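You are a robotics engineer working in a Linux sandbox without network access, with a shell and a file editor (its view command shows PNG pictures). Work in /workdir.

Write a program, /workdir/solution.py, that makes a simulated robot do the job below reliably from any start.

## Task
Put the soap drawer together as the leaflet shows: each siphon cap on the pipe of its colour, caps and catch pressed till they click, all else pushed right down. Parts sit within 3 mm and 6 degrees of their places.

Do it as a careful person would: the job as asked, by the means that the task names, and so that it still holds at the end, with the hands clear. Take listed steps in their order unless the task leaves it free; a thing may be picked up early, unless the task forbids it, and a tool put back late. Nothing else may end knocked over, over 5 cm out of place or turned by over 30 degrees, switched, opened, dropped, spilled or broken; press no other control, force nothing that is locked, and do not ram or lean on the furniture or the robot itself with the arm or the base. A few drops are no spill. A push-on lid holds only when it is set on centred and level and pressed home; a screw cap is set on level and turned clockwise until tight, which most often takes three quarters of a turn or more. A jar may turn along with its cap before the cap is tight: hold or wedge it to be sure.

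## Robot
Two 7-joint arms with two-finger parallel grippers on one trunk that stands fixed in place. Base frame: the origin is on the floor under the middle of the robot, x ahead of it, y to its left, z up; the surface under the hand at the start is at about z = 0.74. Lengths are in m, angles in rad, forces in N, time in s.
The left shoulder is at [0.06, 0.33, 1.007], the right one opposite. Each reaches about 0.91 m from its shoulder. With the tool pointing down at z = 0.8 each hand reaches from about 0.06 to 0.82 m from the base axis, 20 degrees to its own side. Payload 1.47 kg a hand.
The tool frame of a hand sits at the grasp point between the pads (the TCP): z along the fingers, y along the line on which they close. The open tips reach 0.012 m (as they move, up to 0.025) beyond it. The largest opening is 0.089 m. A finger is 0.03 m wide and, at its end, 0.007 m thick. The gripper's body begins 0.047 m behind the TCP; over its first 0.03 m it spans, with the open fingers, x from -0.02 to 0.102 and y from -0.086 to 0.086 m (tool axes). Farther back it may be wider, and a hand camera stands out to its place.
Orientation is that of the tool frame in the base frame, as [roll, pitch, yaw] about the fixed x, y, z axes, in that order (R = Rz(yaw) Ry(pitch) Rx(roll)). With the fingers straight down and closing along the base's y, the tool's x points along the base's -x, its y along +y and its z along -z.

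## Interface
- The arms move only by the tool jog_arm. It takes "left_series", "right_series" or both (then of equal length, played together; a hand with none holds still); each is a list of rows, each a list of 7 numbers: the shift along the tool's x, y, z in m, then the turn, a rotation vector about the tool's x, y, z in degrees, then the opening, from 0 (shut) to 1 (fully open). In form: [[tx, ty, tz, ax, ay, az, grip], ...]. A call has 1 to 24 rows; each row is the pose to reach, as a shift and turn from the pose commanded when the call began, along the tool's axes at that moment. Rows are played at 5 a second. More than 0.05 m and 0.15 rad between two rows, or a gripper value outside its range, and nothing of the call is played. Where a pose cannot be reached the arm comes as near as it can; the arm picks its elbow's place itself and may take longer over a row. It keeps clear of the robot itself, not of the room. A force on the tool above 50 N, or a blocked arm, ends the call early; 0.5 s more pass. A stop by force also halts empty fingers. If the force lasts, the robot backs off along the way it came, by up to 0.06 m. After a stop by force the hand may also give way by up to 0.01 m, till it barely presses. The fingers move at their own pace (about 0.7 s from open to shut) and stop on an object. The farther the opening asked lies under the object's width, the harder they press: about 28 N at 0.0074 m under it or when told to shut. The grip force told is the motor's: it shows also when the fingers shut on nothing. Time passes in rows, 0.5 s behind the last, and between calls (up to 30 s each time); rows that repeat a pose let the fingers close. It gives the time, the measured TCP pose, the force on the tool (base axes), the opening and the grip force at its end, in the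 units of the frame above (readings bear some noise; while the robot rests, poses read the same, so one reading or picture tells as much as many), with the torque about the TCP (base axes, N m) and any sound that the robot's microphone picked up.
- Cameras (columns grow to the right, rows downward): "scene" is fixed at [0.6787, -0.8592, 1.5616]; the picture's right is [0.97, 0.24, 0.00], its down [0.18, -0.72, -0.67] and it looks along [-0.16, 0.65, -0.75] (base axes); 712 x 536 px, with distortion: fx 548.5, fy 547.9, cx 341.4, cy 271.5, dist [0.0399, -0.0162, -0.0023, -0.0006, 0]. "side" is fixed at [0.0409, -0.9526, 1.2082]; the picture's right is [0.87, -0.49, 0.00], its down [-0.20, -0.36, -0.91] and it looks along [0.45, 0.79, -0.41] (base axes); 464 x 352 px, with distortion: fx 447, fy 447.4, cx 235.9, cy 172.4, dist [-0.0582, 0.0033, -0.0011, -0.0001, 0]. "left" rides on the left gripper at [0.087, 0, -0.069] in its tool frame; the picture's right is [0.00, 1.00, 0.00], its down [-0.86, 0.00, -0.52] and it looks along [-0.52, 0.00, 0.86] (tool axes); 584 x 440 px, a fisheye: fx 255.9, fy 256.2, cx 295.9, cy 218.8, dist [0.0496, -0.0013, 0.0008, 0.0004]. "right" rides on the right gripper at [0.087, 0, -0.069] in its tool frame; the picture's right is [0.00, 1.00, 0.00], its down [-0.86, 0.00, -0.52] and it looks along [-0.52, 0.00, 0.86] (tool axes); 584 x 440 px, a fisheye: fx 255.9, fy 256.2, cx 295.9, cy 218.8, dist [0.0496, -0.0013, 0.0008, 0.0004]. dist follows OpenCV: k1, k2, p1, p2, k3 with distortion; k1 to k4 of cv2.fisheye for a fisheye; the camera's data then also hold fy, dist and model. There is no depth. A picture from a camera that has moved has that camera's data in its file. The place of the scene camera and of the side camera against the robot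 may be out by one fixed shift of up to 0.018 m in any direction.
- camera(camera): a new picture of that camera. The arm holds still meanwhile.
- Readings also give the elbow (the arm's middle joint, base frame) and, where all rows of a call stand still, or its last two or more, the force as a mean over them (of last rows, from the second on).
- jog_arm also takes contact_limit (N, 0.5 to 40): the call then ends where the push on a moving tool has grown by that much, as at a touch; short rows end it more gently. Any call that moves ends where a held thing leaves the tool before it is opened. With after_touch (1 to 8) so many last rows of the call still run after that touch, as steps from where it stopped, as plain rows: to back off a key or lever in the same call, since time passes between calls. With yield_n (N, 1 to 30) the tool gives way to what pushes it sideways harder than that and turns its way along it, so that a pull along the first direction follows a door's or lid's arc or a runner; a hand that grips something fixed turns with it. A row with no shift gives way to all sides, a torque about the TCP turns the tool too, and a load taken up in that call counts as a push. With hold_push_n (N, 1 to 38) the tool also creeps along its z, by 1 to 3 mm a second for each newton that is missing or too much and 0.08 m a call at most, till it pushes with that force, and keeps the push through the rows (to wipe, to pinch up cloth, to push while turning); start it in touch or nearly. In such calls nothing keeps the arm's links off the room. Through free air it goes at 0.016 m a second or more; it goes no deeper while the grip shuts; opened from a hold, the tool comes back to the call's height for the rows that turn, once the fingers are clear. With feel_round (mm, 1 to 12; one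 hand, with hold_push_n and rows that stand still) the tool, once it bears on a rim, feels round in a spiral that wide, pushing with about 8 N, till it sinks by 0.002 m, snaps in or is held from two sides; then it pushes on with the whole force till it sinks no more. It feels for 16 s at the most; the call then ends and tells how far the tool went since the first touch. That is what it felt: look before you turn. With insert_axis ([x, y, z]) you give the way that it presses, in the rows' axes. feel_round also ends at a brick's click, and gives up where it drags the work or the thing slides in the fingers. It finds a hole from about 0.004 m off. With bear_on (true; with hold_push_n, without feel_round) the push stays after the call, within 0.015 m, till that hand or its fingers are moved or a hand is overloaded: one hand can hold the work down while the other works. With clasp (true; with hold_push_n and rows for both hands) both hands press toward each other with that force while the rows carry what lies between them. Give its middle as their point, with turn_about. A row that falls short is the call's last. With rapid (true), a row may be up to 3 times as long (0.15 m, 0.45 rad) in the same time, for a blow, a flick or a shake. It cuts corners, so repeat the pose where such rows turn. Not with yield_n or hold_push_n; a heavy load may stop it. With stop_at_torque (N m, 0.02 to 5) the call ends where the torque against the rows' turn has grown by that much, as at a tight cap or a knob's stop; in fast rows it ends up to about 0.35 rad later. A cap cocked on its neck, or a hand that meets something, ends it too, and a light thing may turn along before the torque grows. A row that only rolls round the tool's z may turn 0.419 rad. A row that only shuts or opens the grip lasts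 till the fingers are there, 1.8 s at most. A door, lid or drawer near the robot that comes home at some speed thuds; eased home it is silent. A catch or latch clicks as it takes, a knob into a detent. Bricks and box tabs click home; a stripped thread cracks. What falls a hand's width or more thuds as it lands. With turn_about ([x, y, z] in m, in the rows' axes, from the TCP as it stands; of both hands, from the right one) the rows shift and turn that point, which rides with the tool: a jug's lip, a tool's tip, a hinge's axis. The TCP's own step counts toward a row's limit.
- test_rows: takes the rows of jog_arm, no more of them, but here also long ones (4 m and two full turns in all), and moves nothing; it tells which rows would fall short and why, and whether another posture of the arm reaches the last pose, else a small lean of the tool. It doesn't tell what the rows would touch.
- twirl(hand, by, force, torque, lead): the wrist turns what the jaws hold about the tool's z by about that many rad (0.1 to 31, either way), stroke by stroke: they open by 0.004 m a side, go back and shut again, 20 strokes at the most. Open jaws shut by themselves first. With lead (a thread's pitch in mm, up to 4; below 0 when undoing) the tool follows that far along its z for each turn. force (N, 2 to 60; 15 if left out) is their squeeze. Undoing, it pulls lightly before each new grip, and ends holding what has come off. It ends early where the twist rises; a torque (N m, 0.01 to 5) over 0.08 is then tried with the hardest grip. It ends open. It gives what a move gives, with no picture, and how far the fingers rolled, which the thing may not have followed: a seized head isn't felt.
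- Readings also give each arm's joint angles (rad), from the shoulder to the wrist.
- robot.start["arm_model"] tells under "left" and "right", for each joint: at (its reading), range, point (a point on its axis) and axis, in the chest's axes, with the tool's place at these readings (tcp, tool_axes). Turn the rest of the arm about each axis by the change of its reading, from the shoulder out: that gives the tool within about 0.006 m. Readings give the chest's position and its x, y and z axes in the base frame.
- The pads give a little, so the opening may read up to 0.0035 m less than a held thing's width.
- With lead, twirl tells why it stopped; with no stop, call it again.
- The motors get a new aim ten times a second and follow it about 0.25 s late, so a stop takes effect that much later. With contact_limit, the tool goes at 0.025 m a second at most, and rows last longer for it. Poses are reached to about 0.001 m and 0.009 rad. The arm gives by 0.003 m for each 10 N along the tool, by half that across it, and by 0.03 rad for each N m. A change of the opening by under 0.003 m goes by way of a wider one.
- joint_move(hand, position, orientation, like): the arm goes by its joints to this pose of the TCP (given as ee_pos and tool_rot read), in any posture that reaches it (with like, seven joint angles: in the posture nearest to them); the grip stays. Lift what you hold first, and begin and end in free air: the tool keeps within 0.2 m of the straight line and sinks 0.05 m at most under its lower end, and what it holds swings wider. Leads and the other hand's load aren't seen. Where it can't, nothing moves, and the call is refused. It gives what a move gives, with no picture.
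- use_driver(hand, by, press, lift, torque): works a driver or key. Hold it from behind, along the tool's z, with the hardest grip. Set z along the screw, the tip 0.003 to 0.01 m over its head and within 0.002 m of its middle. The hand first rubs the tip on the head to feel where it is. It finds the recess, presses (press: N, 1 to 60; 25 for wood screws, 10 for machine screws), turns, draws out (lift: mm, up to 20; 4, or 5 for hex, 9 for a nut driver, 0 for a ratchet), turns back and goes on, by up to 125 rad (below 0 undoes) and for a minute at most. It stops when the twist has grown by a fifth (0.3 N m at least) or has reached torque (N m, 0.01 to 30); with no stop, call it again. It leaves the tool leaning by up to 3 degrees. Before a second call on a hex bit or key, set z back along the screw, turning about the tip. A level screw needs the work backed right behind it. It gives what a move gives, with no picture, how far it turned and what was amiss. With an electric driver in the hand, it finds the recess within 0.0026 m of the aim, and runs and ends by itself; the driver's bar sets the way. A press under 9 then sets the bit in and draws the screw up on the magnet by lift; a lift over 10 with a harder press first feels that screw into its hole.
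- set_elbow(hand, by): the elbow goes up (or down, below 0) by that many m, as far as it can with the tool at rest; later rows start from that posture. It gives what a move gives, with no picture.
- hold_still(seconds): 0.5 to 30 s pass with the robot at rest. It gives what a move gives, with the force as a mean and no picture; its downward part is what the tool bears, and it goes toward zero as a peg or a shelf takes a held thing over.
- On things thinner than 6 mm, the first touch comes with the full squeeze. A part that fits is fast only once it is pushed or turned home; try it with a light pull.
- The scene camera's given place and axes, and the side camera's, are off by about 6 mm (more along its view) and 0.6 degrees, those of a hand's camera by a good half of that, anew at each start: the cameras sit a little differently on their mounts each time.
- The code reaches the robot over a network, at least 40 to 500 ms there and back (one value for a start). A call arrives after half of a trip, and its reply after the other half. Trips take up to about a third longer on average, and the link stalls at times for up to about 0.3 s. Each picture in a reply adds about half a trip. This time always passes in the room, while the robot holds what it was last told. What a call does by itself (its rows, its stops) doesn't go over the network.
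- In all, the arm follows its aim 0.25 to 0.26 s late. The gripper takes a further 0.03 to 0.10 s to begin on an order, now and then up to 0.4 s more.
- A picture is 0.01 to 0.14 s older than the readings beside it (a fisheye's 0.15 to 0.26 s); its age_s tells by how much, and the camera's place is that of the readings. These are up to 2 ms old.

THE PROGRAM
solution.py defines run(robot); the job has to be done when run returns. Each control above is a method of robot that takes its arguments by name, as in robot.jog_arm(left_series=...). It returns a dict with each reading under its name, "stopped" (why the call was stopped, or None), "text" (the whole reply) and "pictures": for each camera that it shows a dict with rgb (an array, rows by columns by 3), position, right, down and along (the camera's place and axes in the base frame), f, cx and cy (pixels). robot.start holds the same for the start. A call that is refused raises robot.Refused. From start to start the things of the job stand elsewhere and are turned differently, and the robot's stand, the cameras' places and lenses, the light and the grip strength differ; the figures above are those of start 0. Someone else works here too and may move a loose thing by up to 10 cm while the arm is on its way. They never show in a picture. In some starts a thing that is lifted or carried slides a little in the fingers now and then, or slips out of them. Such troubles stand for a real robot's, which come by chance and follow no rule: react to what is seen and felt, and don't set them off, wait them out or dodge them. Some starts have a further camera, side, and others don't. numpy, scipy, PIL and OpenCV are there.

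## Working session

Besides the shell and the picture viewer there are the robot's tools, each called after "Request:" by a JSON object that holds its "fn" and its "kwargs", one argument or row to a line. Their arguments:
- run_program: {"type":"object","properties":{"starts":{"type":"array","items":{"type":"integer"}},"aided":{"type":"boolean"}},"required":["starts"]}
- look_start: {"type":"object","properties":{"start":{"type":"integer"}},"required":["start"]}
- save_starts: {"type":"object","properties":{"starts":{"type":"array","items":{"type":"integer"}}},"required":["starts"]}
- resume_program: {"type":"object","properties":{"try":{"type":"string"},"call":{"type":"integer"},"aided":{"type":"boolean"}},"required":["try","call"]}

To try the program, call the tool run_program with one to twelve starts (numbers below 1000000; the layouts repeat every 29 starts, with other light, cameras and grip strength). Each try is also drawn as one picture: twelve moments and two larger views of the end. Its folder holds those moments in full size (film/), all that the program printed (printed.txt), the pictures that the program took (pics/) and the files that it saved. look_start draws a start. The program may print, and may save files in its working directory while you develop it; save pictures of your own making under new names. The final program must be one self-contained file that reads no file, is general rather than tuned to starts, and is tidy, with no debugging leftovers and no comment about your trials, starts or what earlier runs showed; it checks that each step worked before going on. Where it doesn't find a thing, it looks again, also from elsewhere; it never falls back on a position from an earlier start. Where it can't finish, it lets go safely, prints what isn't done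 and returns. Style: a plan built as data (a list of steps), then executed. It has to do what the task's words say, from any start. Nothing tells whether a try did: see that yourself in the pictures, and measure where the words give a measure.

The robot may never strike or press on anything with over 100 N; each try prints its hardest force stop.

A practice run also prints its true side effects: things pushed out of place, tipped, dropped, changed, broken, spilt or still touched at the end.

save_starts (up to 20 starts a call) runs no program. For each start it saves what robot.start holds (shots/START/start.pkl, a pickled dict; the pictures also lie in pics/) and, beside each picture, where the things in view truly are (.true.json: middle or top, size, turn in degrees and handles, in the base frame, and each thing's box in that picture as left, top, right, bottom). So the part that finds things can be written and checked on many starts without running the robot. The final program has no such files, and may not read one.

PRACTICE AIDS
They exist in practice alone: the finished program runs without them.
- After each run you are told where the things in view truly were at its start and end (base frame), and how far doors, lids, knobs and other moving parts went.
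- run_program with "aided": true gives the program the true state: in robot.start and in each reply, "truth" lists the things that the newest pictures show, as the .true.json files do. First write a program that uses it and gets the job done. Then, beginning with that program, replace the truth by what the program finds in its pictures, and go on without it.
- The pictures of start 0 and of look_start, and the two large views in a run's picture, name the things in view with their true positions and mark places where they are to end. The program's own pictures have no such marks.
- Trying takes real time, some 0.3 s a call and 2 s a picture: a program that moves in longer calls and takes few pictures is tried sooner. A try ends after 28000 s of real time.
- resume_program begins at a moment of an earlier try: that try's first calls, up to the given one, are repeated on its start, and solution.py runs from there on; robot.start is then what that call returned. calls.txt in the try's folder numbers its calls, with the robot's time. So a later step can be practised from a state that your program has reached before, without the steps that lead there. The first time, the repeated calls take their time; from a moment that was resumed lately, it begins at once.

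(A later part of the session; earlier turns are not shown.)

```bash
cd /workdir && cat src/30_fit.py src/40_find.py
```

```text
# ---------------------------------------------------------------- fitting forms to pictures

def ramp(value, low, high):
    return np.clip((value - low) / (high - low), 0, 1)


def likeness(colour, rgb):
    """How much each pixel (float, 0 to 1) looks like the named colour, from 0 to 1."""
    hsv = cv2.cvtColor(rgb.reshape(-1, 1, 3), cv2.COLOR_RGB2HSV).reshape(rgb.shape)
    hue, saturation, value = hsv[..., 0], hsv[..., 1], hsv[..., 2]

    def near(middle, width):
        return ramp(width - np.abs((hue - middle + 180) % 360 - 180), -4, 4)

    if colour in HUES:
        middle, width, least = HUES[colour]
        return near(middle, width) * ramp(saturation, least - 0.08, least + 0.08) * ramp(value, 0.03, 0.07)
    bluish = ramp((rgb[..., 2] - rgb[..., 0]) / (value + 0.03), -0.02, 0.08)
    if colour == "table":
        return bluish * near(200, 35) * (1 - ramp(saturation, 0.5, 0.62))
    if colour == "black":
        return (1 - bluish) * (1 - ramp(value, 0.3, 0.42)) * (1 - ramp(saturation * value, 0.1, 0.16))
    return (1 - bluish) * ramp(value, 0.16, 0.3) * (1 - ramp(saturation, 0.42, 0.56))


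def plane_grid(area, height, pitch):
    """Points a pitch apart on a level plane, x by y."""
    x, y = np.meshgrid(*(np.arange(low, high, pitch) for low, high in area), indexing="ij")
    return np.dstack([x, y, np.full_like(x, height)]).astype(np.float32)


def camera_frame(picture):
    axes = np.c_[picture["right"], picture["down"], picture["along"]]
    return pose(picture["position"], Rotation.from_matrix(axes).as_matrix())


class Lens:
    """How a hand camera really sits, as a twist from its given place, how well that is known, and its cast."""

    def __init__(self):
        self.twist, self.cast = np.zeros(6), np.ones(3)
        self.weight = np.diag(1 / np.array([0.0025, 0.0025, 0.005, 0.005, 0.005, 0.005]) ** 2)


class View:
    """One fisheye picture with the place of its camera and whatever of the robot blocks it."""

    def __init__(self, picture, lens, blockers):
        self.rgb = cv2.GaussianBlur(picture["rgb"].astype(np.float32) / 255, (0, 0), 0.6)
        self.given = camera_frame(picture)
        self.focal = float(picture["f"]), float(picture["fy"])
        self.centre = float(picture["cx"]), float(picture["cy"])
        self.bend = [float(k) for k in picture["dist"][3::-1]] + [1.0]
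        self.lens, self.blockers = lens, blockers
        self.balance()
        self.tint = functools.lru_cache(None)(lambda colour: likeness(colour, self.rgb).astype(np.float32))

    def balance(self):
        """Takes out the picture's colour cast, going by the table top."""
        pixels, shown = self.cover(plane_grid(WORK_AREA, TABLE, 0.008))
        colours = self.sample(pixels)[shown]
        blueness = (colours[:, 2] - colours[:, 0]) / (colours.max(1) + 0.05)
        table = (blueness > 0.03) & (blueness < 0.5) & (colours[:, 1] > 0.15) & (colours[:, 1] < 0.7)
        if table.sum() > 300:
            colour = np.median(colours[table], 0)
            self.lens.cast = np.clip(np.log(colour[1] * TABLE_TINT) / np.log(colour), 0.88, 1.12)
        self.rgb = self.rgb ** self.lens.cast.astype(np.float32)

    @property
    def frame(self):
        return self.given @ twist(self.lens.twist)

    def image_of(self, local):
        x, y, z = np.moveaxis(local, -1, 0)
        side = np.sqrt(x * x + y * y) + 1e-12
        angle = np.arctan2(side, z)
        scale = functools.reduce(lambda total, k: total * angle * angle + k, self.bend) * angle / side
        return np.stack([x * scale * self.focal[0] + self.centre[0], y * scale * self.focal[1] + self.centre[1]], -1)

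    def pixels(self, points):
        return self.image_of(carry(inverse(self.frame), points))

    def shows(self, pixels):
        """Which pixels lie in the picture and in the lens's circle."""
        rows, columns = self.rgb.shape[:2]
        right, down = pixels[..., 0] - columns / 2, pixels[..., 1] - rows / 2
        return (np.abs(down) < rows / 2 - 5) & (right * right + down * down < (columns / 2) ** 2)

    def cover(self, grid, *blockers):
        """The pixels that show a fine grid, and which of its points are in the picture and not hidden."""
        coarse = grid[2::4, 2::4]
        hidden = Boxes.joined([self.blockers, *blockers]).hide(self.frame[:3, 3], coarse.reshape(-1, 3))
        hidden = cv2.resize(hidden.reshape(coarse.shape[:2]).astype(np.float32), grid.shape[1::-1])
        pixels = self.image_of(cv2.transform(grid, inverse(self.frame)[:3]))
        return pixels, self.shows(pixels) & (hidden < 0.4)

    def sample(self, pixels, image=None):
        pixels = pixels.astype(np.float32)
        return cv2.remap(self.rgb if image is None else image, pixels[..., 0], pixels[..., 1],
                         cv2.INTER_LINEAR, borderMode=cv2.BORDER_REPLICATE)


@dataclass
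class Edges:
    """Edge points of a form and where a picture shows them."""
    view: View
    points: np.ndarray
    normals: np.ndarray
    found: np.ndarray
    trust: np.ndarray
    length: np.ndarray
    outline: np.ndarray
    index: np.ndarray


def find_edges(view, shape, frame, blockers, reach):
    """Looks up to `reach` pixels across each edge in sight for the step in colour that belongs to it."""
    eye = view.frame[:3, 3]
    index, outline = shape.edges_from(carry(inverse(frame), eye))
    points = carry(frame, shape.points[index])
    here = view.pixels(points)
    keep = view.shows(here) & ~Boxes.joined([view.blockers, blockers]).hide(eye, points)
    index, outline, points, here = index[keep], outline[keep], points[keep], here[keep]
    if len(index) < 3:
        return None
    along = view.pixels(points + 1e-4 * shape.tangents[index] @ frame[:3, :3].T) - here
    length = np.linalg.norm(along, axis=1) * 1e4 * np.linalg.norm(points - eye, axis=1) / view.focal[0]
    along = unit(along)
    normals = along[:, ::-1] * [1, -1]
    outward = view.pixels(points + 1e-4 * shape.outward[index] @ frame[:3, :3].T) - here
    normals *= np.where((normals * outward).sum(1) < 0, -1, 1)[:, None]
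    steps = np.arange(-np.ceil(2 * reach) - 5, np.ceil(2 * reach) + 6) / 2
    line = here[:, None] + steps[:, None] * normals[:, None]
    strips = [view.sample(line + side * along[:, None]) for side in (-1.0, 0.0, 1.0)]
    profile = sum(strips) / 3
    change = np.linalg.norm(profile[:, 2:] - profile[:, :-2], axis=2)[:, 2:-2]
    own = np.zeros(profile.shape[:2])
    for colour in set(shape.colours[index]):
        rows = shape.colours[index] == colour
        own[rows] = likeness(colour, profile[rows])
    inner, outer = own[:, :-6], own[:, 6:]
    level = profile.max(2)
    strength = np.minimum(change / (0.25 + (level[:, :-6] + level[:, 6:]) / 2), 0.5)
    crosswise = np.linalg.norm(strips[0] - strips[2], axis=2)[:, 3:-3] / 2
    fitting = np.where(outline[:, None], inner * (1 - 0.75 * outer), 0.25 * inner * outer)
    merit = np.sqrt(strength) * fitting * ramp(change - crosswise, 0, 0.02) * ramp(strength, 0.012, 0.04)
    peak = (change[:, 1:-1] >= change[:, :-2]) & (change[:, 1:-1] > change[:, 2:])
    offsets = steps[4:-4]
    best = (merit[:, 1:-1] * peak * np.exp(-(offsets / reach) ** 2)).argmax(1)
    rows = np.arange(len(best))
    light = profile[rows[:, None], best[:, None] + np.arange(9)] ** 2.2
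    rise = light[:, -1] - light[:, 0]
    passed = ((light - light[:, :1]) * rise[:, None]).sum(2) / ((rise * rise).sum(1)[:, None] + 1e-9)
    offset = offsets[best] + np.clip(2.25 - passed.clip(0, 1).sum(1) / 2, -1, 1)
    trust = np.minimum(merit[rows, best + 1] * peak[rows, best] / 0.4, 1)
    return Edges(view, shape.points[index], normals, here + offset[:, None] * normals, trust,
                 ramp(length, 0.15, 0.5), outline, index)


def misfit(edges, frame):
    """The edges' errors in pixels, and their slopes by a twist of the thing and of the camera."""
    view = edges.view
    to_camera = inverse(view.frame) @ frame
    local = carry(to_camera, edges.points)
    here = view.image_of(local)
    slope = np.stack([((view.image_of(local + 1e-5 * axis) - here) * edges.normals).sum(1)
                      for axis in np.eye(3)], 1) / 1e-5
    own = slope @ to_camera[:3, :3]
    return (((here - edges.found) * edges.normals).sum(1),
            np.c_[own, np.cross(edges.points, own)], -np.c_[slope, np.cross(local, slope)])


@dataclass
class Fit:
    """A form being fitted. `weight` ties its frame to `prior`, as a twist in its own axes."""
    shape: Shape
    frame: np.ndarray
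    weight: np.ndarray
    blockers: Boxes
    prior: np.ndarray = None
    score: float = 0.0
    support: float = 0.0
    known: np.ndarray = None


def leeway(frame, axes, shift, swing):
    """The weight for a frame that may shift along and swing about the given axes by so much."""
    own = frame[:3, :3].T @ axes
    weight = np.zeros((6, 6))
    weight[:3, :3] = own @ np.diag(1 / np.square(shift)) @ own.T
    weight[3:, 3:] = own @ np.diag(1 / np.square(swing)) @ own.T
    return weight


def adjust(fits, views, reaches=(8, 5, 3, 2, 1.5), calibrate=False):
    """Moves the forms, and if asked the cameras, till the forms' edges lie on those in the pictures."""
    lenses = list(dict.fromkeys(view.lens for view in views)) if calibrate else []
    former = [lens.twist.copy() for lens in lenses]
    spans = [np.arange(6 * k, 6 * k + 6) for k in range(len(fits) + len(lenses))]
    for fit in fits:
        fit.prior = fit.frame.copy() if fit.prior is None else fit.prior
    for reach in reaches:
        sets = [(k, edges) for k, fit in enumerate(fits) for view in views
                if (edges := find_edges(view, fit.shape, fit.frame, fit.blockers, reach))]
        for width in (reach / 2, reach / 3, reach / 4):
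            weight, pull = np.zeros((6 * len(spans),) * 2), np.zeros(6 * len(spans))
            priors = [(fit.weight, twist_of(inverse(fit.prior) @ fit.frame)) for fit in fits]
            priors += [(lens.weight, lens.twist - old) for lens, old in zip(lenses, former)]
            for span, (tie, off) in zip(spans, priors):
                weight[np.ix_(span, span)] += tie
                pull[span] += tie @ off
            for k, edges in sets:
                error, slopes, camera = misfit(edges, fits[k].frame)
                span = spans[k]
                if calibrate:
                    slopes = np.c_[slopes, camera]
                    span = np.r_[span, spans[len(fits) + lenses.index(edges.view.lens)]]
                share = edges.trust * edges.length / (1 + (error / width) ** 2) ** 2
                weight[np.ix_(span, span)] += slopes.T @ (slopes * share[:, None])
                pull[span] += slopes.T @ (error * share)
            step = -np.linalg.solve(weight, pull)
            for fit, span in zip(fits, spans):
                fit.frame = fit.frame @ twist(step[span])
            for lens, span in zip(lenses, spans[len(fits):]):
                lens.twist = lens.twist + step[span]
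    spread = np.linalg.inv(weight)
    for lens, span in zip(lenses, spans[len(fits):]):
        lens.weight = np.linalg.inv(spread[np.ix_(span, span)])
    for k, fit in enumerate(fits):
        hits, count = 0.0, 8.0
        for edges in (edges for j, edges in sets if j == k):
            worth = np.where(edges.outline, 1.0, 0.3) * edges.length
            hits += worth @ (ramp(edges.trust, 0.07, 0.3) * np.exp(-(misfit(edges, fit.frame)[0] / 0.9) ** 2))
            count += worth.sum()
        fit.score, fit.support, fit.known = hits / count, hits, spread[np.ix_(spans[k], spans[k])]
    return sets

# ---------------------------------------------------------------- finding things

BEARINGS = np.arange(16, dtype=np.float32) * np.pi / 8


def edge_maps(views, colour, grid, blockers):
    """For each outward bearing, how clearly the views show an edge of that colour at the grid's points."""
    total = np.zeros((len(BEARINGS), *grid.shape[:2]), np.float32)
    seen, sum_up = np.full(grid.shape[:2], 0.4, np.float32), np.ones((1, 3))
    for view in views:
        pixels, shown = view.cover(grid, blockers)
        seen += shown
        rgb, own = view.sample(pixels), view.sample(pixels, view.tint(colour))
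        by_x, by_y = cv2.Sobel(rgb, -1, 0, 1), cv2.Sobel(rgb, -1, 1, 0)
        xx, yy, xy = (cv2.transform(product, sum_up) for product in (by_x * by_x, by_y * by_y, by_x * by_y))
        strength = ramp(np.sqrt(xx + yy) / (1 + 1.4 * cv2.transform(rgb, sum_up)), 0.03, 0.15)
        at = np.nonzero(shown & (strength > 0.05) & (cv2.dilate(own, None) > 0.1))
        bearing = np.arctan2(2 * xy[at], xx[at] - yy[at]) / 2
        across = 1.2 * np.array([np.cos(bearing), np.sin(bearing)])
        ahead, behind = (map_coordinates(own, at + side * across, order=1) for side in (1, -1))
        facing = np.cos(bearing - BEARINGS[:, None])
        merit = np.where(facing > 0, behind * (1 - 0.5 * ahead), ahead * (1 - 0.5 * behind))
        total[:, at[0], at[1]] += strength[at] * merit * np.exp(8 * (facing * facing - 1))
    return np.stack([cv2.GaussianBlur(layer, (0, 0), 0.7) for layer in total / seen])


def level_outline(shape, frame, count=90):
    """Points on the level edges that outline a form from above, and their outward bearings."""
    middle = carry(frame, shape.middle)
    eyes = [middle + 0.3 * Z + 0.2 * turn(k * np.pi / 3 * Z) @ X for k in range(6)]
    index = np.concatenate([seen[outline] for seen, outline in
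                            (shape.edges_from(carry(inverse(frame), eye)) for eye in eyes)])
    index = np.sort(index[np.abs(shape.tangents[index] @ frame[2, :3]) < 0.3])
    index = index[np.linspace(0, len(index) - 1, min(count, len(index))).astype(int)]
    across = np.cross(shape.tangents[index] @ frame[:3, :3].T, Z)
    across *= np.sign((across * (shape.outward[index] @ frame[:3, :3].T)).sum(1))[:, None]
    return carry(frame, shape.points[index]), np.arctan2(across[:, 1], across[:, 0])


def rests_of(kind):
    """The ways in which a thing may rest, upright first, each with its middle over the origin."""
    frames, ups = [], []
    for rotation in (turn(np.pi / 2 * axis) for axis in (0 * Y, Y, -Y, X, -X, 2 * Y)):
        if all(rotation[2] @ up < 0.9 for up in ups):
            ups += [same[2, :3] for same in kind.alike(pose(rotation=rotation))]
            foot = TABLE - (kind.shape.corners @ rotation[2]).min()
            frames.append(pose(np.r_[-(rotation @ kind.shape.middle)[:2], foot], rotation))
    return frames


def sweep(kind, rests, views, spots, blockers, count):
    """The likeliest frames of a thing that rests in one of these ways with its middle near one of the spots."""
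    shape, pitch, maps, found = kind.shape, 0.003, {}, []
    rim = int(np.linalg.norm(shape.corners - shape.middle, axis=1).max() / pitch) + 2
    low, high = spots.min(0)[:2], spots.max(0)[:2]
    grid = plane_grid(np.c_[low - rim * pitch, high + (rim + 1) * pitch], TABLE, pitch)
    rows, columns = np.array(grid.shape[:2]) - 2 * rim
    allowed = np.zeros((rows, columns), np.uint8)
    allowed[tuple(((spots[:, :2] - low) / pitch).astype(int).T)] = 1
    allowed = cv2.dilate(allowed, None)
    for rest in rests:
        points, bearings = level_outline(shape, rest)
        heights = np.rint((points[:, 2] - TABLE) / 0.006).astype(int)
        for height in set(heights) - set(maps):
            maps[height] = edge_maps(views, shape.colour, grid + np.float32(0.006 * height * Z), blockers)
        radius = np.linalg.norm(points[:, :2], axis=1).max()
        headings = np.arange(0, 2 * np.pi / (kind.fold if rest[2, 2] > 0.9 else 1), min(0.3, 2 * pitch / radius))
        merits = np.zeros((len(headings), rows, columns), np.float32)
        sides = np.rint(bearings * 2 / np.pi + 0.01).astype(int) % 4
        for merit, heading in zip(merits, headings):
            cells = rim + np.rint((points @ turn(heading * Z).T)[:, :2] / pitch).astype(int)
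            layers = np.rint((bearings + heading) * 8 / np.pi).astype(int) % 16
            sums = np.zeros((4, rows, columns), np.float32)
            for side, height, layer, (row, column) in zip(sides, heights, layers, cells):
                sums[side] += maps[height][layer, row:row + rows, column:column + columns]
            merit += allowed * np.sqrt(sums).sum(0) ** 2 / len(points)
        near, peaks = max(4, int(0.25 * radius / pitch)), []
        for _ in range(4 * count):
            k, row, column = np.unravel_index(merits.argmax(), merits.shape)
            frame = standing(*grid[row + rim, column + rim, :2], 0, headings[k]) @ rest
            if merits[k, row, column] > 0.03 and shape.boxes.at(frame).clearance(blockers, 0.0) > -0.009:
                peaks.append((merits[k, row, column], frame))
            alike = np.abs(wrapped(headings - headings[k])) < 0.5
            merits[alike, max(0, row - near):row + near + 1, max(0, column - near):column + near + 1] = 0
        found += peaks[:count]
    return [frame for merit, frame in found if merit > 0.4 * max(merit for merit, _ in found)]


def best_views(views, point, count):
    """The nearest views that show the point."""
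    def rank(view):
        shown = view.shows(view.pixels(point)) and not view.blockers.hide(view.frame[:3, 3], point[None])[0]
        return np.linalg.norm(view.frame[:3, 3] - point) + (not shown)
    return sorted(views, key=rank)[:count]


def stands_firmly(kind, frame):
    return kind.stands and frame[2, 2] > 0.995 and abs(frame[2, 3] - TABLE) < 0.002


def settled(kind, frame, blockers):
    """A fit that starts from the frame; a thing that does not stand firmly is free to lean."""
    firm = stands_firmly(kind, frame)
    if firm:
        frame = standing(*frame[:2, 3], TABLE, np.arctan2(frame[1, 0], frame[0, 0]))
    rise, lean = (0.0002, 0.001) if firm else (0.003, 0.06)
    return Fit(kind.shape, frame, leeway(frame, np.eye(3), (0.02, 0.02, rise), (lean, lean, 0.5)), blockers)


def identify(kind, rests, views, floors, blockers, count=3):
    """Fits of a thing that rests on one of the floors, each a set of level spots; the best comes first."""
    fits = [settled(kind, frame, blockers) for spots in floors if len(spots) for frame in sweep(
        kind, [shifted(rest, Z * (spots[0, 2] - TABLE)) for rest in rests], views, spots, blockers, count)]
    for fit in fits:
        adjust([fit], best_views(views, carry(fit.frame, kind.shape.middle), 4), (6, 4, 2.5, 1.5))
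        astray = np.linalg.norm((np.concatenate(floors) - carry(fit.frame, kind.shape.middle))[:, :2], axis=1).min()
        sunk = -kind.shape.boxes.at(fit.frame).clearance(blockers, 0.0)
        fit.score *= 1 - 0.5 * max(ramp(sunk, 0.005, 0.009), ramp(astray, 0.004, 0.008))
    return sorted(fits, key=lambda fit: -fit.score)


def opened(mask, size):
    return cv2.morphologyEx(mask, cv2.MORPH_OPEN, np.ones((size, size), np.uint8))


class Ground:
    """The table top on a grid of 5 mm: how far it extends, and what stands along its back."""

    def __init__(self, views):
        self.grid = plane_grid(WORK_AREA, TABLE, 0.005)
        covers = [view.cover(self.grid) for view in views]
        votes = sum(shown * (view.sample(pixels, view.tint("table")) - 0.3)
                    for view, (pixels, shown) in zip(views, covers))
        bare = (votes > 0.2).astype(np.uint8)
        _, labels, stats, _ = cv2.connectedComponentsWithStats(opened(bare, 5))
        largest = (labels == 1 + stats[1:, cv2.CC_STAT_AREA].argmax()).astype(np.uint8)
        corners = cv2.boxPoints(cv2.minAreaRect(cv2.findNonZero(largest)))
        top = cv2.fillConvexPoly(np.zeros_like(largest), np.rint(corners).astype(np.int32), 1)
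        _, labels = cv2.connectedComponents(opened(top * (1 - bare) * (self.grid[..., 0] > 0.72), 8))
        behind = np.cumsum(np.isin(labels, labels[top.any(1)][-10:]) & (labels > 0), 0) > 0
        self.inland = cv2.distanceTransform(top * ~behind, cv2.DIST_L2, 5) * 0.005
        (_, back), (first, _) = WORK_AREA
        strips = [(first + 0.005 * k, 0.005 * behind[:, k:k + 6].sum(0).max()) for k in range(0, len(behind[0]), 6)]
        self.back_row = Boxes.spanning([[(back - max(depth, 0.06), back + 0.2), (y - 0.005, y + 0.03),
                                         (TABLE - 0.01, TABLE + 0.27)] for y, depth in strips])

    def margin(self, points):
        """How far the points lie from the table's edges and from its back row."""
        cells = np.rint((points[..., :2] - self.grid[0, 0, :2]) / 0.005).astype(int)
        return self.inland[tuple(np.moveaxis(cells.clip(0, np.array(self.inland.shape) - 1), -1, 0))]

    def floors(self, at, point, within):
        """Spots near a point where a thing may lie: on the table, on the rack and in the shell."""
        spots = self.grid[self.inland > 0.012]
        spots = spots[np.linalg.norm((spots - point)[:, :2], axis=1) < within]
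        floors = []
        for kind, half, level in ((RACK, (0.085, 0.125), 0.008), (SHELL, (0.075, 0.102), 0.003)):
            if kind in at:
                over = (np.abs(carry(inverse(at[kind]), spots)[:, :2]) < half).all(1)
                floors.append(spots[over] + level * Z)
                spots = spots[~over]
        return [spots] + floors
```

```bash
cd /workdir && cat src/50_arm.py src/60_cell.py
```

```text
# ---------------------------------------------------------------- the arms

FULL_OPENING = 0.089
IDLE_OPENING = 0.012
DOWN = np.diag([-1.0, 1.0, -1.0])


def tip_reach(opening):
    """How far the finger tips stand beyond the TCP; they swing forward as they shut."""
    return np.sqrt(0.055 ** 2 - (opening / 2 - 0.009) ** 2) - 0.03


@functools.lru_cache(None)
def hand_boxes(opening):
    """The gripper, its camera and the wrist in the tool's frame."""
    tip, side = tip_reach(opening) * 1000, opening * 500
    spans = [[span(18), span(40), (-47, tip - 42)], [(-26, 36), span(53), (-150, -45)],
             [(-62, -26), span(35), (-118, -72)], [(36, 116), span(24), (-102, -54)],
             [span(44), span(44), (-290, -150)]]
    for s in (-1, 1):
        spans += [[span(15), (s * side, s * (side + 7)), (tip - 42, tip)],
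                  [span(10), (s * side, s * (side + 13.5)), (tip - 45, tip - 11)],
                  [span(17), (s * (side + 2), s * (side + 26)), (tip - 55, tip - 36)],
                  [span(17), (s * (side + 2), s * (side + 50)), (-85, tip - 55)]]
    return Boxes.spanning(np.array(spans) / 1000)


class Chain:
    """An arm's kinematics, for many postures at once."""

    def __init__(self, start, side):
        model = start["arm_model"][side]
        chest = pose(start["chest position"], np.transpose(start["chest axes"]))
        self.zero, self.range = np.array(model["at"]), np.array(model["range"])
        self.points, self.axes = carry(chest, model["point"]), unit(np.array(model["axis"]) @ chest[:3, :3].T)
        self.tool = chest @ pose(model["tcp"], Rotation.from_matrix(np.transpose(model["tool_axes"])).as_matrix())
        self.shoulder = self.points[0]
        self.limits = self.range + [0.15, -0.15]
        self.limits[3, 0] = 0.72

    def forward(self, joints):
        """The tool frames, and each joint's point and axis."""
        frames, points, axes = np.tile(np.eye(4), (len(joints), 1, 1)), [], []
        for point, axis, angle in zip(self.points, self.axes, (joints - self.zero).T):
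            points.append(frames[:, :3, :3] @ point + frames[:, :3, 3])
            axes.append(frames[:, :3, :3] @ axis)
            step = np.tile(np.eye(4), (len(joints), 1, 1))
            step[:, :3, :3] = Rotation.from_rotvec(angle[:, None] * axis).as_matrix()
            step[:, :3, 3] = point - step[:, :3, :3] @ point
            frames = frames @ step
        return frames @ self.tool, np.stack(points, 1), np.stack(axes, 1)

    def slack(self, frames):
        """How much farther than these tool frames the arm could comfortably stretch."""
        wrist = frames[..., :3, 3] - 0.247 * frames[..., :3, 2] - self.shoulder
        along = (wrist * frames[..., :3, 2]).sum(-1)
        aside = np.sqrt(np.maximum((wrist ** 2).sum(-1) - along ** 2, 0))
        return 0.632 - np.hypot(along, aside - 0.076)

    def solve(self, frames):
        """Elbow-up postures for the tool frames, and which of them are well within the joints' ranges."""
        frames = np.asarray(frames).reshape(-1, 4, 4)
        if not len(frames):
            return np.zeros((0, 7)), np.zeros(0, bool)
        wrist = frames[:, :3, 3] - 0.247 * frames[:, :3, 2] - self.shoulder
        rest = np.tile([0.0, 0.2, 0.0, 1.4, 0.0, 1.2, 0.0], (len(frames), 1))
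        ahead = self.forward(rest[:1])[1][0, 5] - self.shoulder
        bearing = np.arctan2(wrist[:, 1], wrist[:, 0]) - np.arctan2(ahead[1], ahead[0])
        rest[:, 0] = np.sign(self.axes[0, 2]) * wrapped(bearing)
        joints = rest.copy()
        for k in range(22):
            reached, points, axes = self.forward(joints)
            swing = turn_of(frames[:, :3, :3] @ reached[:, :3, :3].transpose(0, 2, 1))
            if k == 0:
                joints[:, 6] = (swing * axes[:, 6]).sum(1)
                continue
            error = np.c_[frames[:, :3, 3] - reached[:, :3, 3], 0.3 * swing]
            slopes = np.concatenate([np.cross(axes, reached[:, None, :3, 3] - points), 0.3 * axes], 2)
            normal = slopes.transpose(0, 2, 1) @ slopes + 1e-4 * np.eye(6)
            step = (slopes @ np.linalg.solve(normal, error[..., None]))[..., 0]
            joints += step * np.minimum(1, 0.4 / (np.abs(step).max(1, keepdims=True) + 1e-9))
            joints[:, :6] = joints[:, :6].clip(*self.limits[:6].T)
        joints[:, 6] = wrapped(joints[:, 6])
        return joints, (np.linalg.norm(error, axis=1) < 0.002) & (np.abs(joints[:, 6]) < 2.85)

    def links(self, joints):
        """Boxes round the upper arm, the forearm and the wrist."""
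        frames, points, _ = self.forward(np.array([joints], float))
        line = [*points[0, [1, 3, 5]], carry(frames[0], -0.2 * Z)]
        middles, axes, halves = [], [], []
        for start, end in zip(line, line[1:]):
            along = unit(end - start)
            aside = unit(np.cross(along, Z + 0.01 * X))
            middles.append((start + end) / 2)
            axes.append(np.c_[along, aside, np.cross(along, aside)])
            halves.append([np.linalg.norm(end - start) / 2 + 0.04, 0.05, 0.05])
        return Boxes(np.array(middles), np.array(axes), np.array(halves))


def glide(start, end, stride=0.045, spin=None):
    """Frames a row apart on a straight line; the tool's z swings the short way while it rolls by `spin`."""
    swing = swing_between(start[:3, 2], end[:3, 2])
    if spin is None:
        spin = roll_between(start, end)
    way = end[:3, 3] - start[:3, 3]
    count = int(np.ceil(max(np.linalg.norm(way) / stride, np.hypot(np.linalg.norm(swing), spin) / 0.14, 1e-6)))
    return [pose(start[:3, 3] + share * way, turn(share * swing) @ start[:3, :3] @ turn(share * spin * Z))
            for share in np.arange(1, count + 1) / count]


class Hand:
    """One arm with its gripper and camera: its newest readings and its plain moves."""

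    def __init__(self, robot, side):
        self.robot, self.side = robot, side
        self.chain, self.lens = Chain(robot.start, side), Lens()
        self.outward = Y if side == "left" else -Y
        self.read(robot.start)
        self.asked = self.opening
        self.camera = inverse(self.frame) @ camera_frame(robot.start["pictures"][side])
        self.load = None

    def read(self, reply):
        side = self.side
        self.frame = pose(reply[f"{side}_ee_pos"], Rotation.from_euler("xyz", reply[f"{side}_tool_rot"]).as_matrix())
        self.force, self.joints = np.array(reply[f"{side}_force"]), np.array(reply[f"{side}_joint angles"])
        self.opening = float(np.clip(reply[f"{side}_opening"], 0, FULL_OPENING))
        self.reply = reply

    def boxes(self):
        return hand_boxes(round(self.opening, 3)).at(self.frame)

    def body(self):
        return Boxes.joined([self.boxes(), self.chain.links(self.joints)])

    def held(self):
        return self.frame @ inverse(self.load.grasp.frame)

    def has_lost_load(self):
        return self.load is not None and self.opening < max(0.0008, self.load.grasp.width - 0.0045)

    def rows(self, base, frames):
        moves = [twist_of(inverse(base) @ frame) for frame in frames]
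        for before, move in zip(moves, moves[1:]):
            other_way = move[3:] - 2 * np.pi * unit(move[3:])
            move[3:] = min(move[3:], other_way, key=lambda spin: np.linalg.norm(spin - before[3:]))
        return {f"{self.side}_series": [[*move[:3].tolist(), *np.degrees(move[3:]).tolist(),
                                         min(1.0, self.asked / FULL_OPENING)] for move in moves]}

    def play(self, frames, **options):
        """Leads the tool through the frames; false where the robot stopped it early."""
        base, calls = self.frame, -(-len(frames) // 24)
        for chunk in np.array_split(np.array(frames), calls):
            self.read(self.robot.jog_arm(**self.rows(base, chunk), **options))
            if self.reply["stopped"]:
                return False
            base = chunk[-1]
        return True

    def rest(self, rows=1):
        return self.play([self.frame] * rows)

    def follow(self, frames):
        """Plays a path and waits for the arm; true if it has come to the path's end."""
        if not self.play(frames + frames[-1:]):
            return False
        for _ in range(4):
            before = self.frame
            if gap(before, frames[-1])[0] < 0.005 or not self.rest() or gap(before, self.frame)[0] < 0.0005:
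                break
        distance, angle = gap(self.frame, frames[-1])
        return distance < 0.012 and angle < 0.06

    def trim(self, target, within=0.0004, lever=0.05):
        """Works off what the arm's play leaves between the tool and a frame close by."""
        for attempt in range(6):
            distance, angle = gap(self.frame, target)
            if max(distance, angle * lever) < within * (1 + 0.25 * attempt):
                break
            self.play(glide(self.frame, between(self.frame, target, 1.0 if distance > 0.0015 else 0.7)))

    def feel(self, target, limit, stride=0.004):
        """Goes straight and slowly to the target; false if it met a push of `limit` on the way."""
        return self.play(glide(self.frame, target, stride), contact_limit=limit)

    def set_opening(self, opening):
        self.asked = float(np.clip(opening, 0, FULL_OPENING))
        self.rest(2)

    def reaches_along(self, frames):
        """Whether the robot itself expects to follow these frames from its present posture."""
        picks = np.unique(np.linspace(0, len(frames) - 1, min(len(frames), 24)).round().astype(int))
        reply = self.robot.test_rows(**self.rows(self.frame, [frames[k] for k in picks]))
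        return f"{self.side} hand would fall short" not in reply

# ---------------------------------------------------------------- the cell: what is where, and how to get about

SAFE_HEIGHT = TABLE + 0.078


class Trouble(Exception):
    """Something did not go as meant; the step goes on from what is then seen."""


@dataclass(eq=False)
class Grasp:
    """The tool's frame in a thing's own, the width between the pads, and how poor a hold that is."""
    frame: np.ndarray
    width: float
    cost: float = 0.0


@dataclass
class Load:
    kind: Kind
    grasp: Grasp


class Cell:
    """The two hands and all that is known of the table."""

    def __init__(self, robot):
        self.robot = robot
        self.hands = [Hand(robot, "left"), Hand(robot, "right")]
        self.at, self.fitted, self.ground = {}, [], None

    def other(self, hand):
        return self.hands[hand is self.hands[0]]

    def holder(self, kind):
        return next((hand for hand in self.hands if hand.load and hand.load.kind is kind), None)

    def note(self, kind, frame):
        """Takes down where a thing is; what is fitted into the shell goes along with it."""
        for part in self.fitted if kind is SHELL else ():
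            self.at[part] = frame @ inverse(self.at[SHELL]) @ self.at[part]
        self.at[kind] = frame

    def things(self, *without):
        """Boxes round all that is not in a hand."""
        return Boxes.joined([kind.shape.boxes.at(frame) for kind, frame in self.at.items()
                             if kind not in without and not self.holder(kind)]
                            + ([self.ground.back_row] if self.ground else []))

    def screens(self, kind):
        """Boxes round all that may hide the thing from a camera."""
        return Boxes.joined([self.things(kind)] + [hand.load.kind.shape.boxes.at(hand.held()) for hand in self.hands
                                                   if hand.load and hand.load.kind is not kind])


def room(boxes, obstacles, far=0.03):
    """The least gap between the boxes and the table or the obstacles."""
    above = boxes.lowest() - TABLE
    return above if above < 0 else min(above, boxes.clearance(obstacles, far))


def outfit(hand):
    """The hand and what it holds, in the tool's frame."""
    boxes = [hand_boxes(round(opening, 3)) for opening in {hand.opening, hand.opening if hand.load else hand.asked}]
    return Boxes.joined(boxes + ([hand.load.kind.shape.boxes.at(inverse(hand.load.grasp.frame))] if hand.load else []))


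def whole_arm(hand):
    return Boxes.joined([outfit(hand).at(hand.frame), hand.chain.links(hand.joints)])


def backed(tool, distance):
    return tool @ pose(-distance * Z)


def effort(hand, frame, joints):
    """Roughly the seconds it takes to get to a frame."""
    swing = np.linalg.norm(swing_between(hand.frame[:3, 2], frame[:3, 2]))
    return max(gap(hand.frame, frame)[0] / 0.2, np.hypot(swing, joints[6] - hand.joints[6]) / 0.7)


def raised(hand, frame, height):
    """The frame lifted to at least that height, and drawn in where the arm would not reach it."""
    lifted = shifted(frame, Z * max(0.0, height - frame[2, 3]))
    short = min(0.0, hand.chain.slack(frame)) - hand.chain.slack(lifted)
    return shifted(lifted, unit((hand.chain.shoulder - frame[:3, 3]) * [1, 1, 0]) * 1.2 * max(0.0, short))


def route(hand, target, height, spin):
    """Up to a height, across and down again, with a pause at each corner."""
    up, over = raised(hand, hand.frame, height), raised(hand, target, height)
    rise = glide(hand.frame, up) + [up] if gap(hand.frame, up)[0] > 0.001 else []
    fall = [over] + glide(over, target) if gap(over, target)[0] > 0.001 else []
    return rise + glide(up, over, spin=spin) + fall


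def clear_paths(hand, target, obstacles):
    """Paths to the target that keep clear of the obstacles and cross the table at a safe height."""
    chain, moving = hand.chain, outfit(hand)
    ends = [(frame, room(moving.at(frame), obstacles), moving.at(frame).lowest()) for frame in (hand.frame, target)]

    def clear(frame):
        boxes, wide, low = moving.at(frame), 0.02, SAFE_HEIGHT
        for end, gap_there, lowest in ends:
            wide = min(wide, min(gap_there, 0.8 * gap_there) - 0.002 + 0.15 * gap(frame, end)[0])
            low = min(low, lowest - 0.004 + np.linalg.norm((frame - end)[:2, 3]) + 0.1 * gap(frame, end)[1])
        return boxes.lowest() >= low and room(boxes, obstacles) >= wide

    joints, roll = chain.solve(target)[0][0], roll_between(hand.frame, target)
    wanted = (np.sign(chain.axes[6] @ chain.tool[:3, 2]) * (joints[6] - hand.joints[6])
              + (joints[0] - hand.joints[0]) * chain.axes[0] @ target[:3, 2])
    heights = TABLE + np.arange(0.1, 0.42, 0.03)
    heights = [0.0, *heights[heights > min(hand.frame[2, 3], target[2, 3]) + 0.01]]
    for spin in sorted((roll, roll - np.copysign(2 * np.pi, roll)), key=lambda spin: abs(spin - wanted)):
        paths = (route(hand, target, height, spin) for height in heights)
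        yield from itertools.islice((path for path in paths if all(map(clear, path))), 0, 5, 2)


def check_load(cell, hand):
    """Notes it where a held thing has slipped out."""
    if hand.has_lost_load():
        kind, place = hand.load.kind, carry(hand.held(), hand.load.kind.shape.middle)
        hand.load = None
        cell.note(kind, shifted(rests_of(kind)[0], place * [1, 1, 0]))
        raise Trouble(f"the {kind.name} slipped out of the fingers")


def travel(cell, hand, target, aside=True):
    """Takes a hand to a frame through free air; with `aside` the other hand makes way if need be."""
    other = cell.other(hand)
    there = Boxes.joined([outfit(hand).at(target), hand.chain.links(hand.chain.solve(target)[0][0])])
    if aside and there.clearance(whole_arm(other), 0.05) < 0.04:
        park(cell, other)
    for attempt in range(3):
        obstacles = Boxes.joined([cell.things(), whole_arm(other).grown(0.005)])
        path = next(filter(hand.reaches_along, clear_paths(hand, target, obstacles)), None)
        arrived = path and hand.follow(path)
        check_load(cell, hand)
        if arrived:
            return
        if aside and attempt == 0 and not is_parked(other):
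            park(cell, other)
        elif attempt < 2:
            unwind(cell, hand, target)
    raise Trouble(f"the {hand.side} hand found no way")


def unwind(cell, hand, target):
    """Brings an arm into a fresh posture, high above its own side of the table."""
    hand.follow(glide(hand.frame, raised(hand, hand.frame, TABLE + 0.3)))
    frame = pose(hand.chain.shoulder * [0, 1, 0] + [0.45, 0, TABLE + 0.3], target[:3, :3])
    try:
        hand.read(cell.robot.joint_move(
            hand=hand.side, position=frame[:3, 3].tolist(), like=hand.chain.solve(frame)[0][0].tolist(),
            orientation=Rotation.from_matrix(frame[:3, :3]).as_euler("xyz").tolist()))
    except cell.robot.Refused:
        pass


def parking_spot(hand):
    return hand.outward * 0.46 + [0.38, 0, TABLE + 0.25]


def is_parked(hand):
    return np.linalg.norm(hand.frame[:3, 3] - parking_spot(hand)) < 0.03


def park(cell, hand):
    """Takes a hand out to its own side, clear of the work."""
    if not is_parked(hand):
        frames = [pose(parking_spot(hand), turn(heading * Z) @ DOWN) for heading in np.arange(12) * np.pi / 6]
        choices = [(effort(hand, frame, joints) + 0.5 * abs(joints[6]), k) for k, (frame, joints, fine)
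                   in enumerate(zip(frames, *hand.chain.solve(frames))) if fine]
        travel(cell, hand, frames[min(choices)[1]], aside=False)
```

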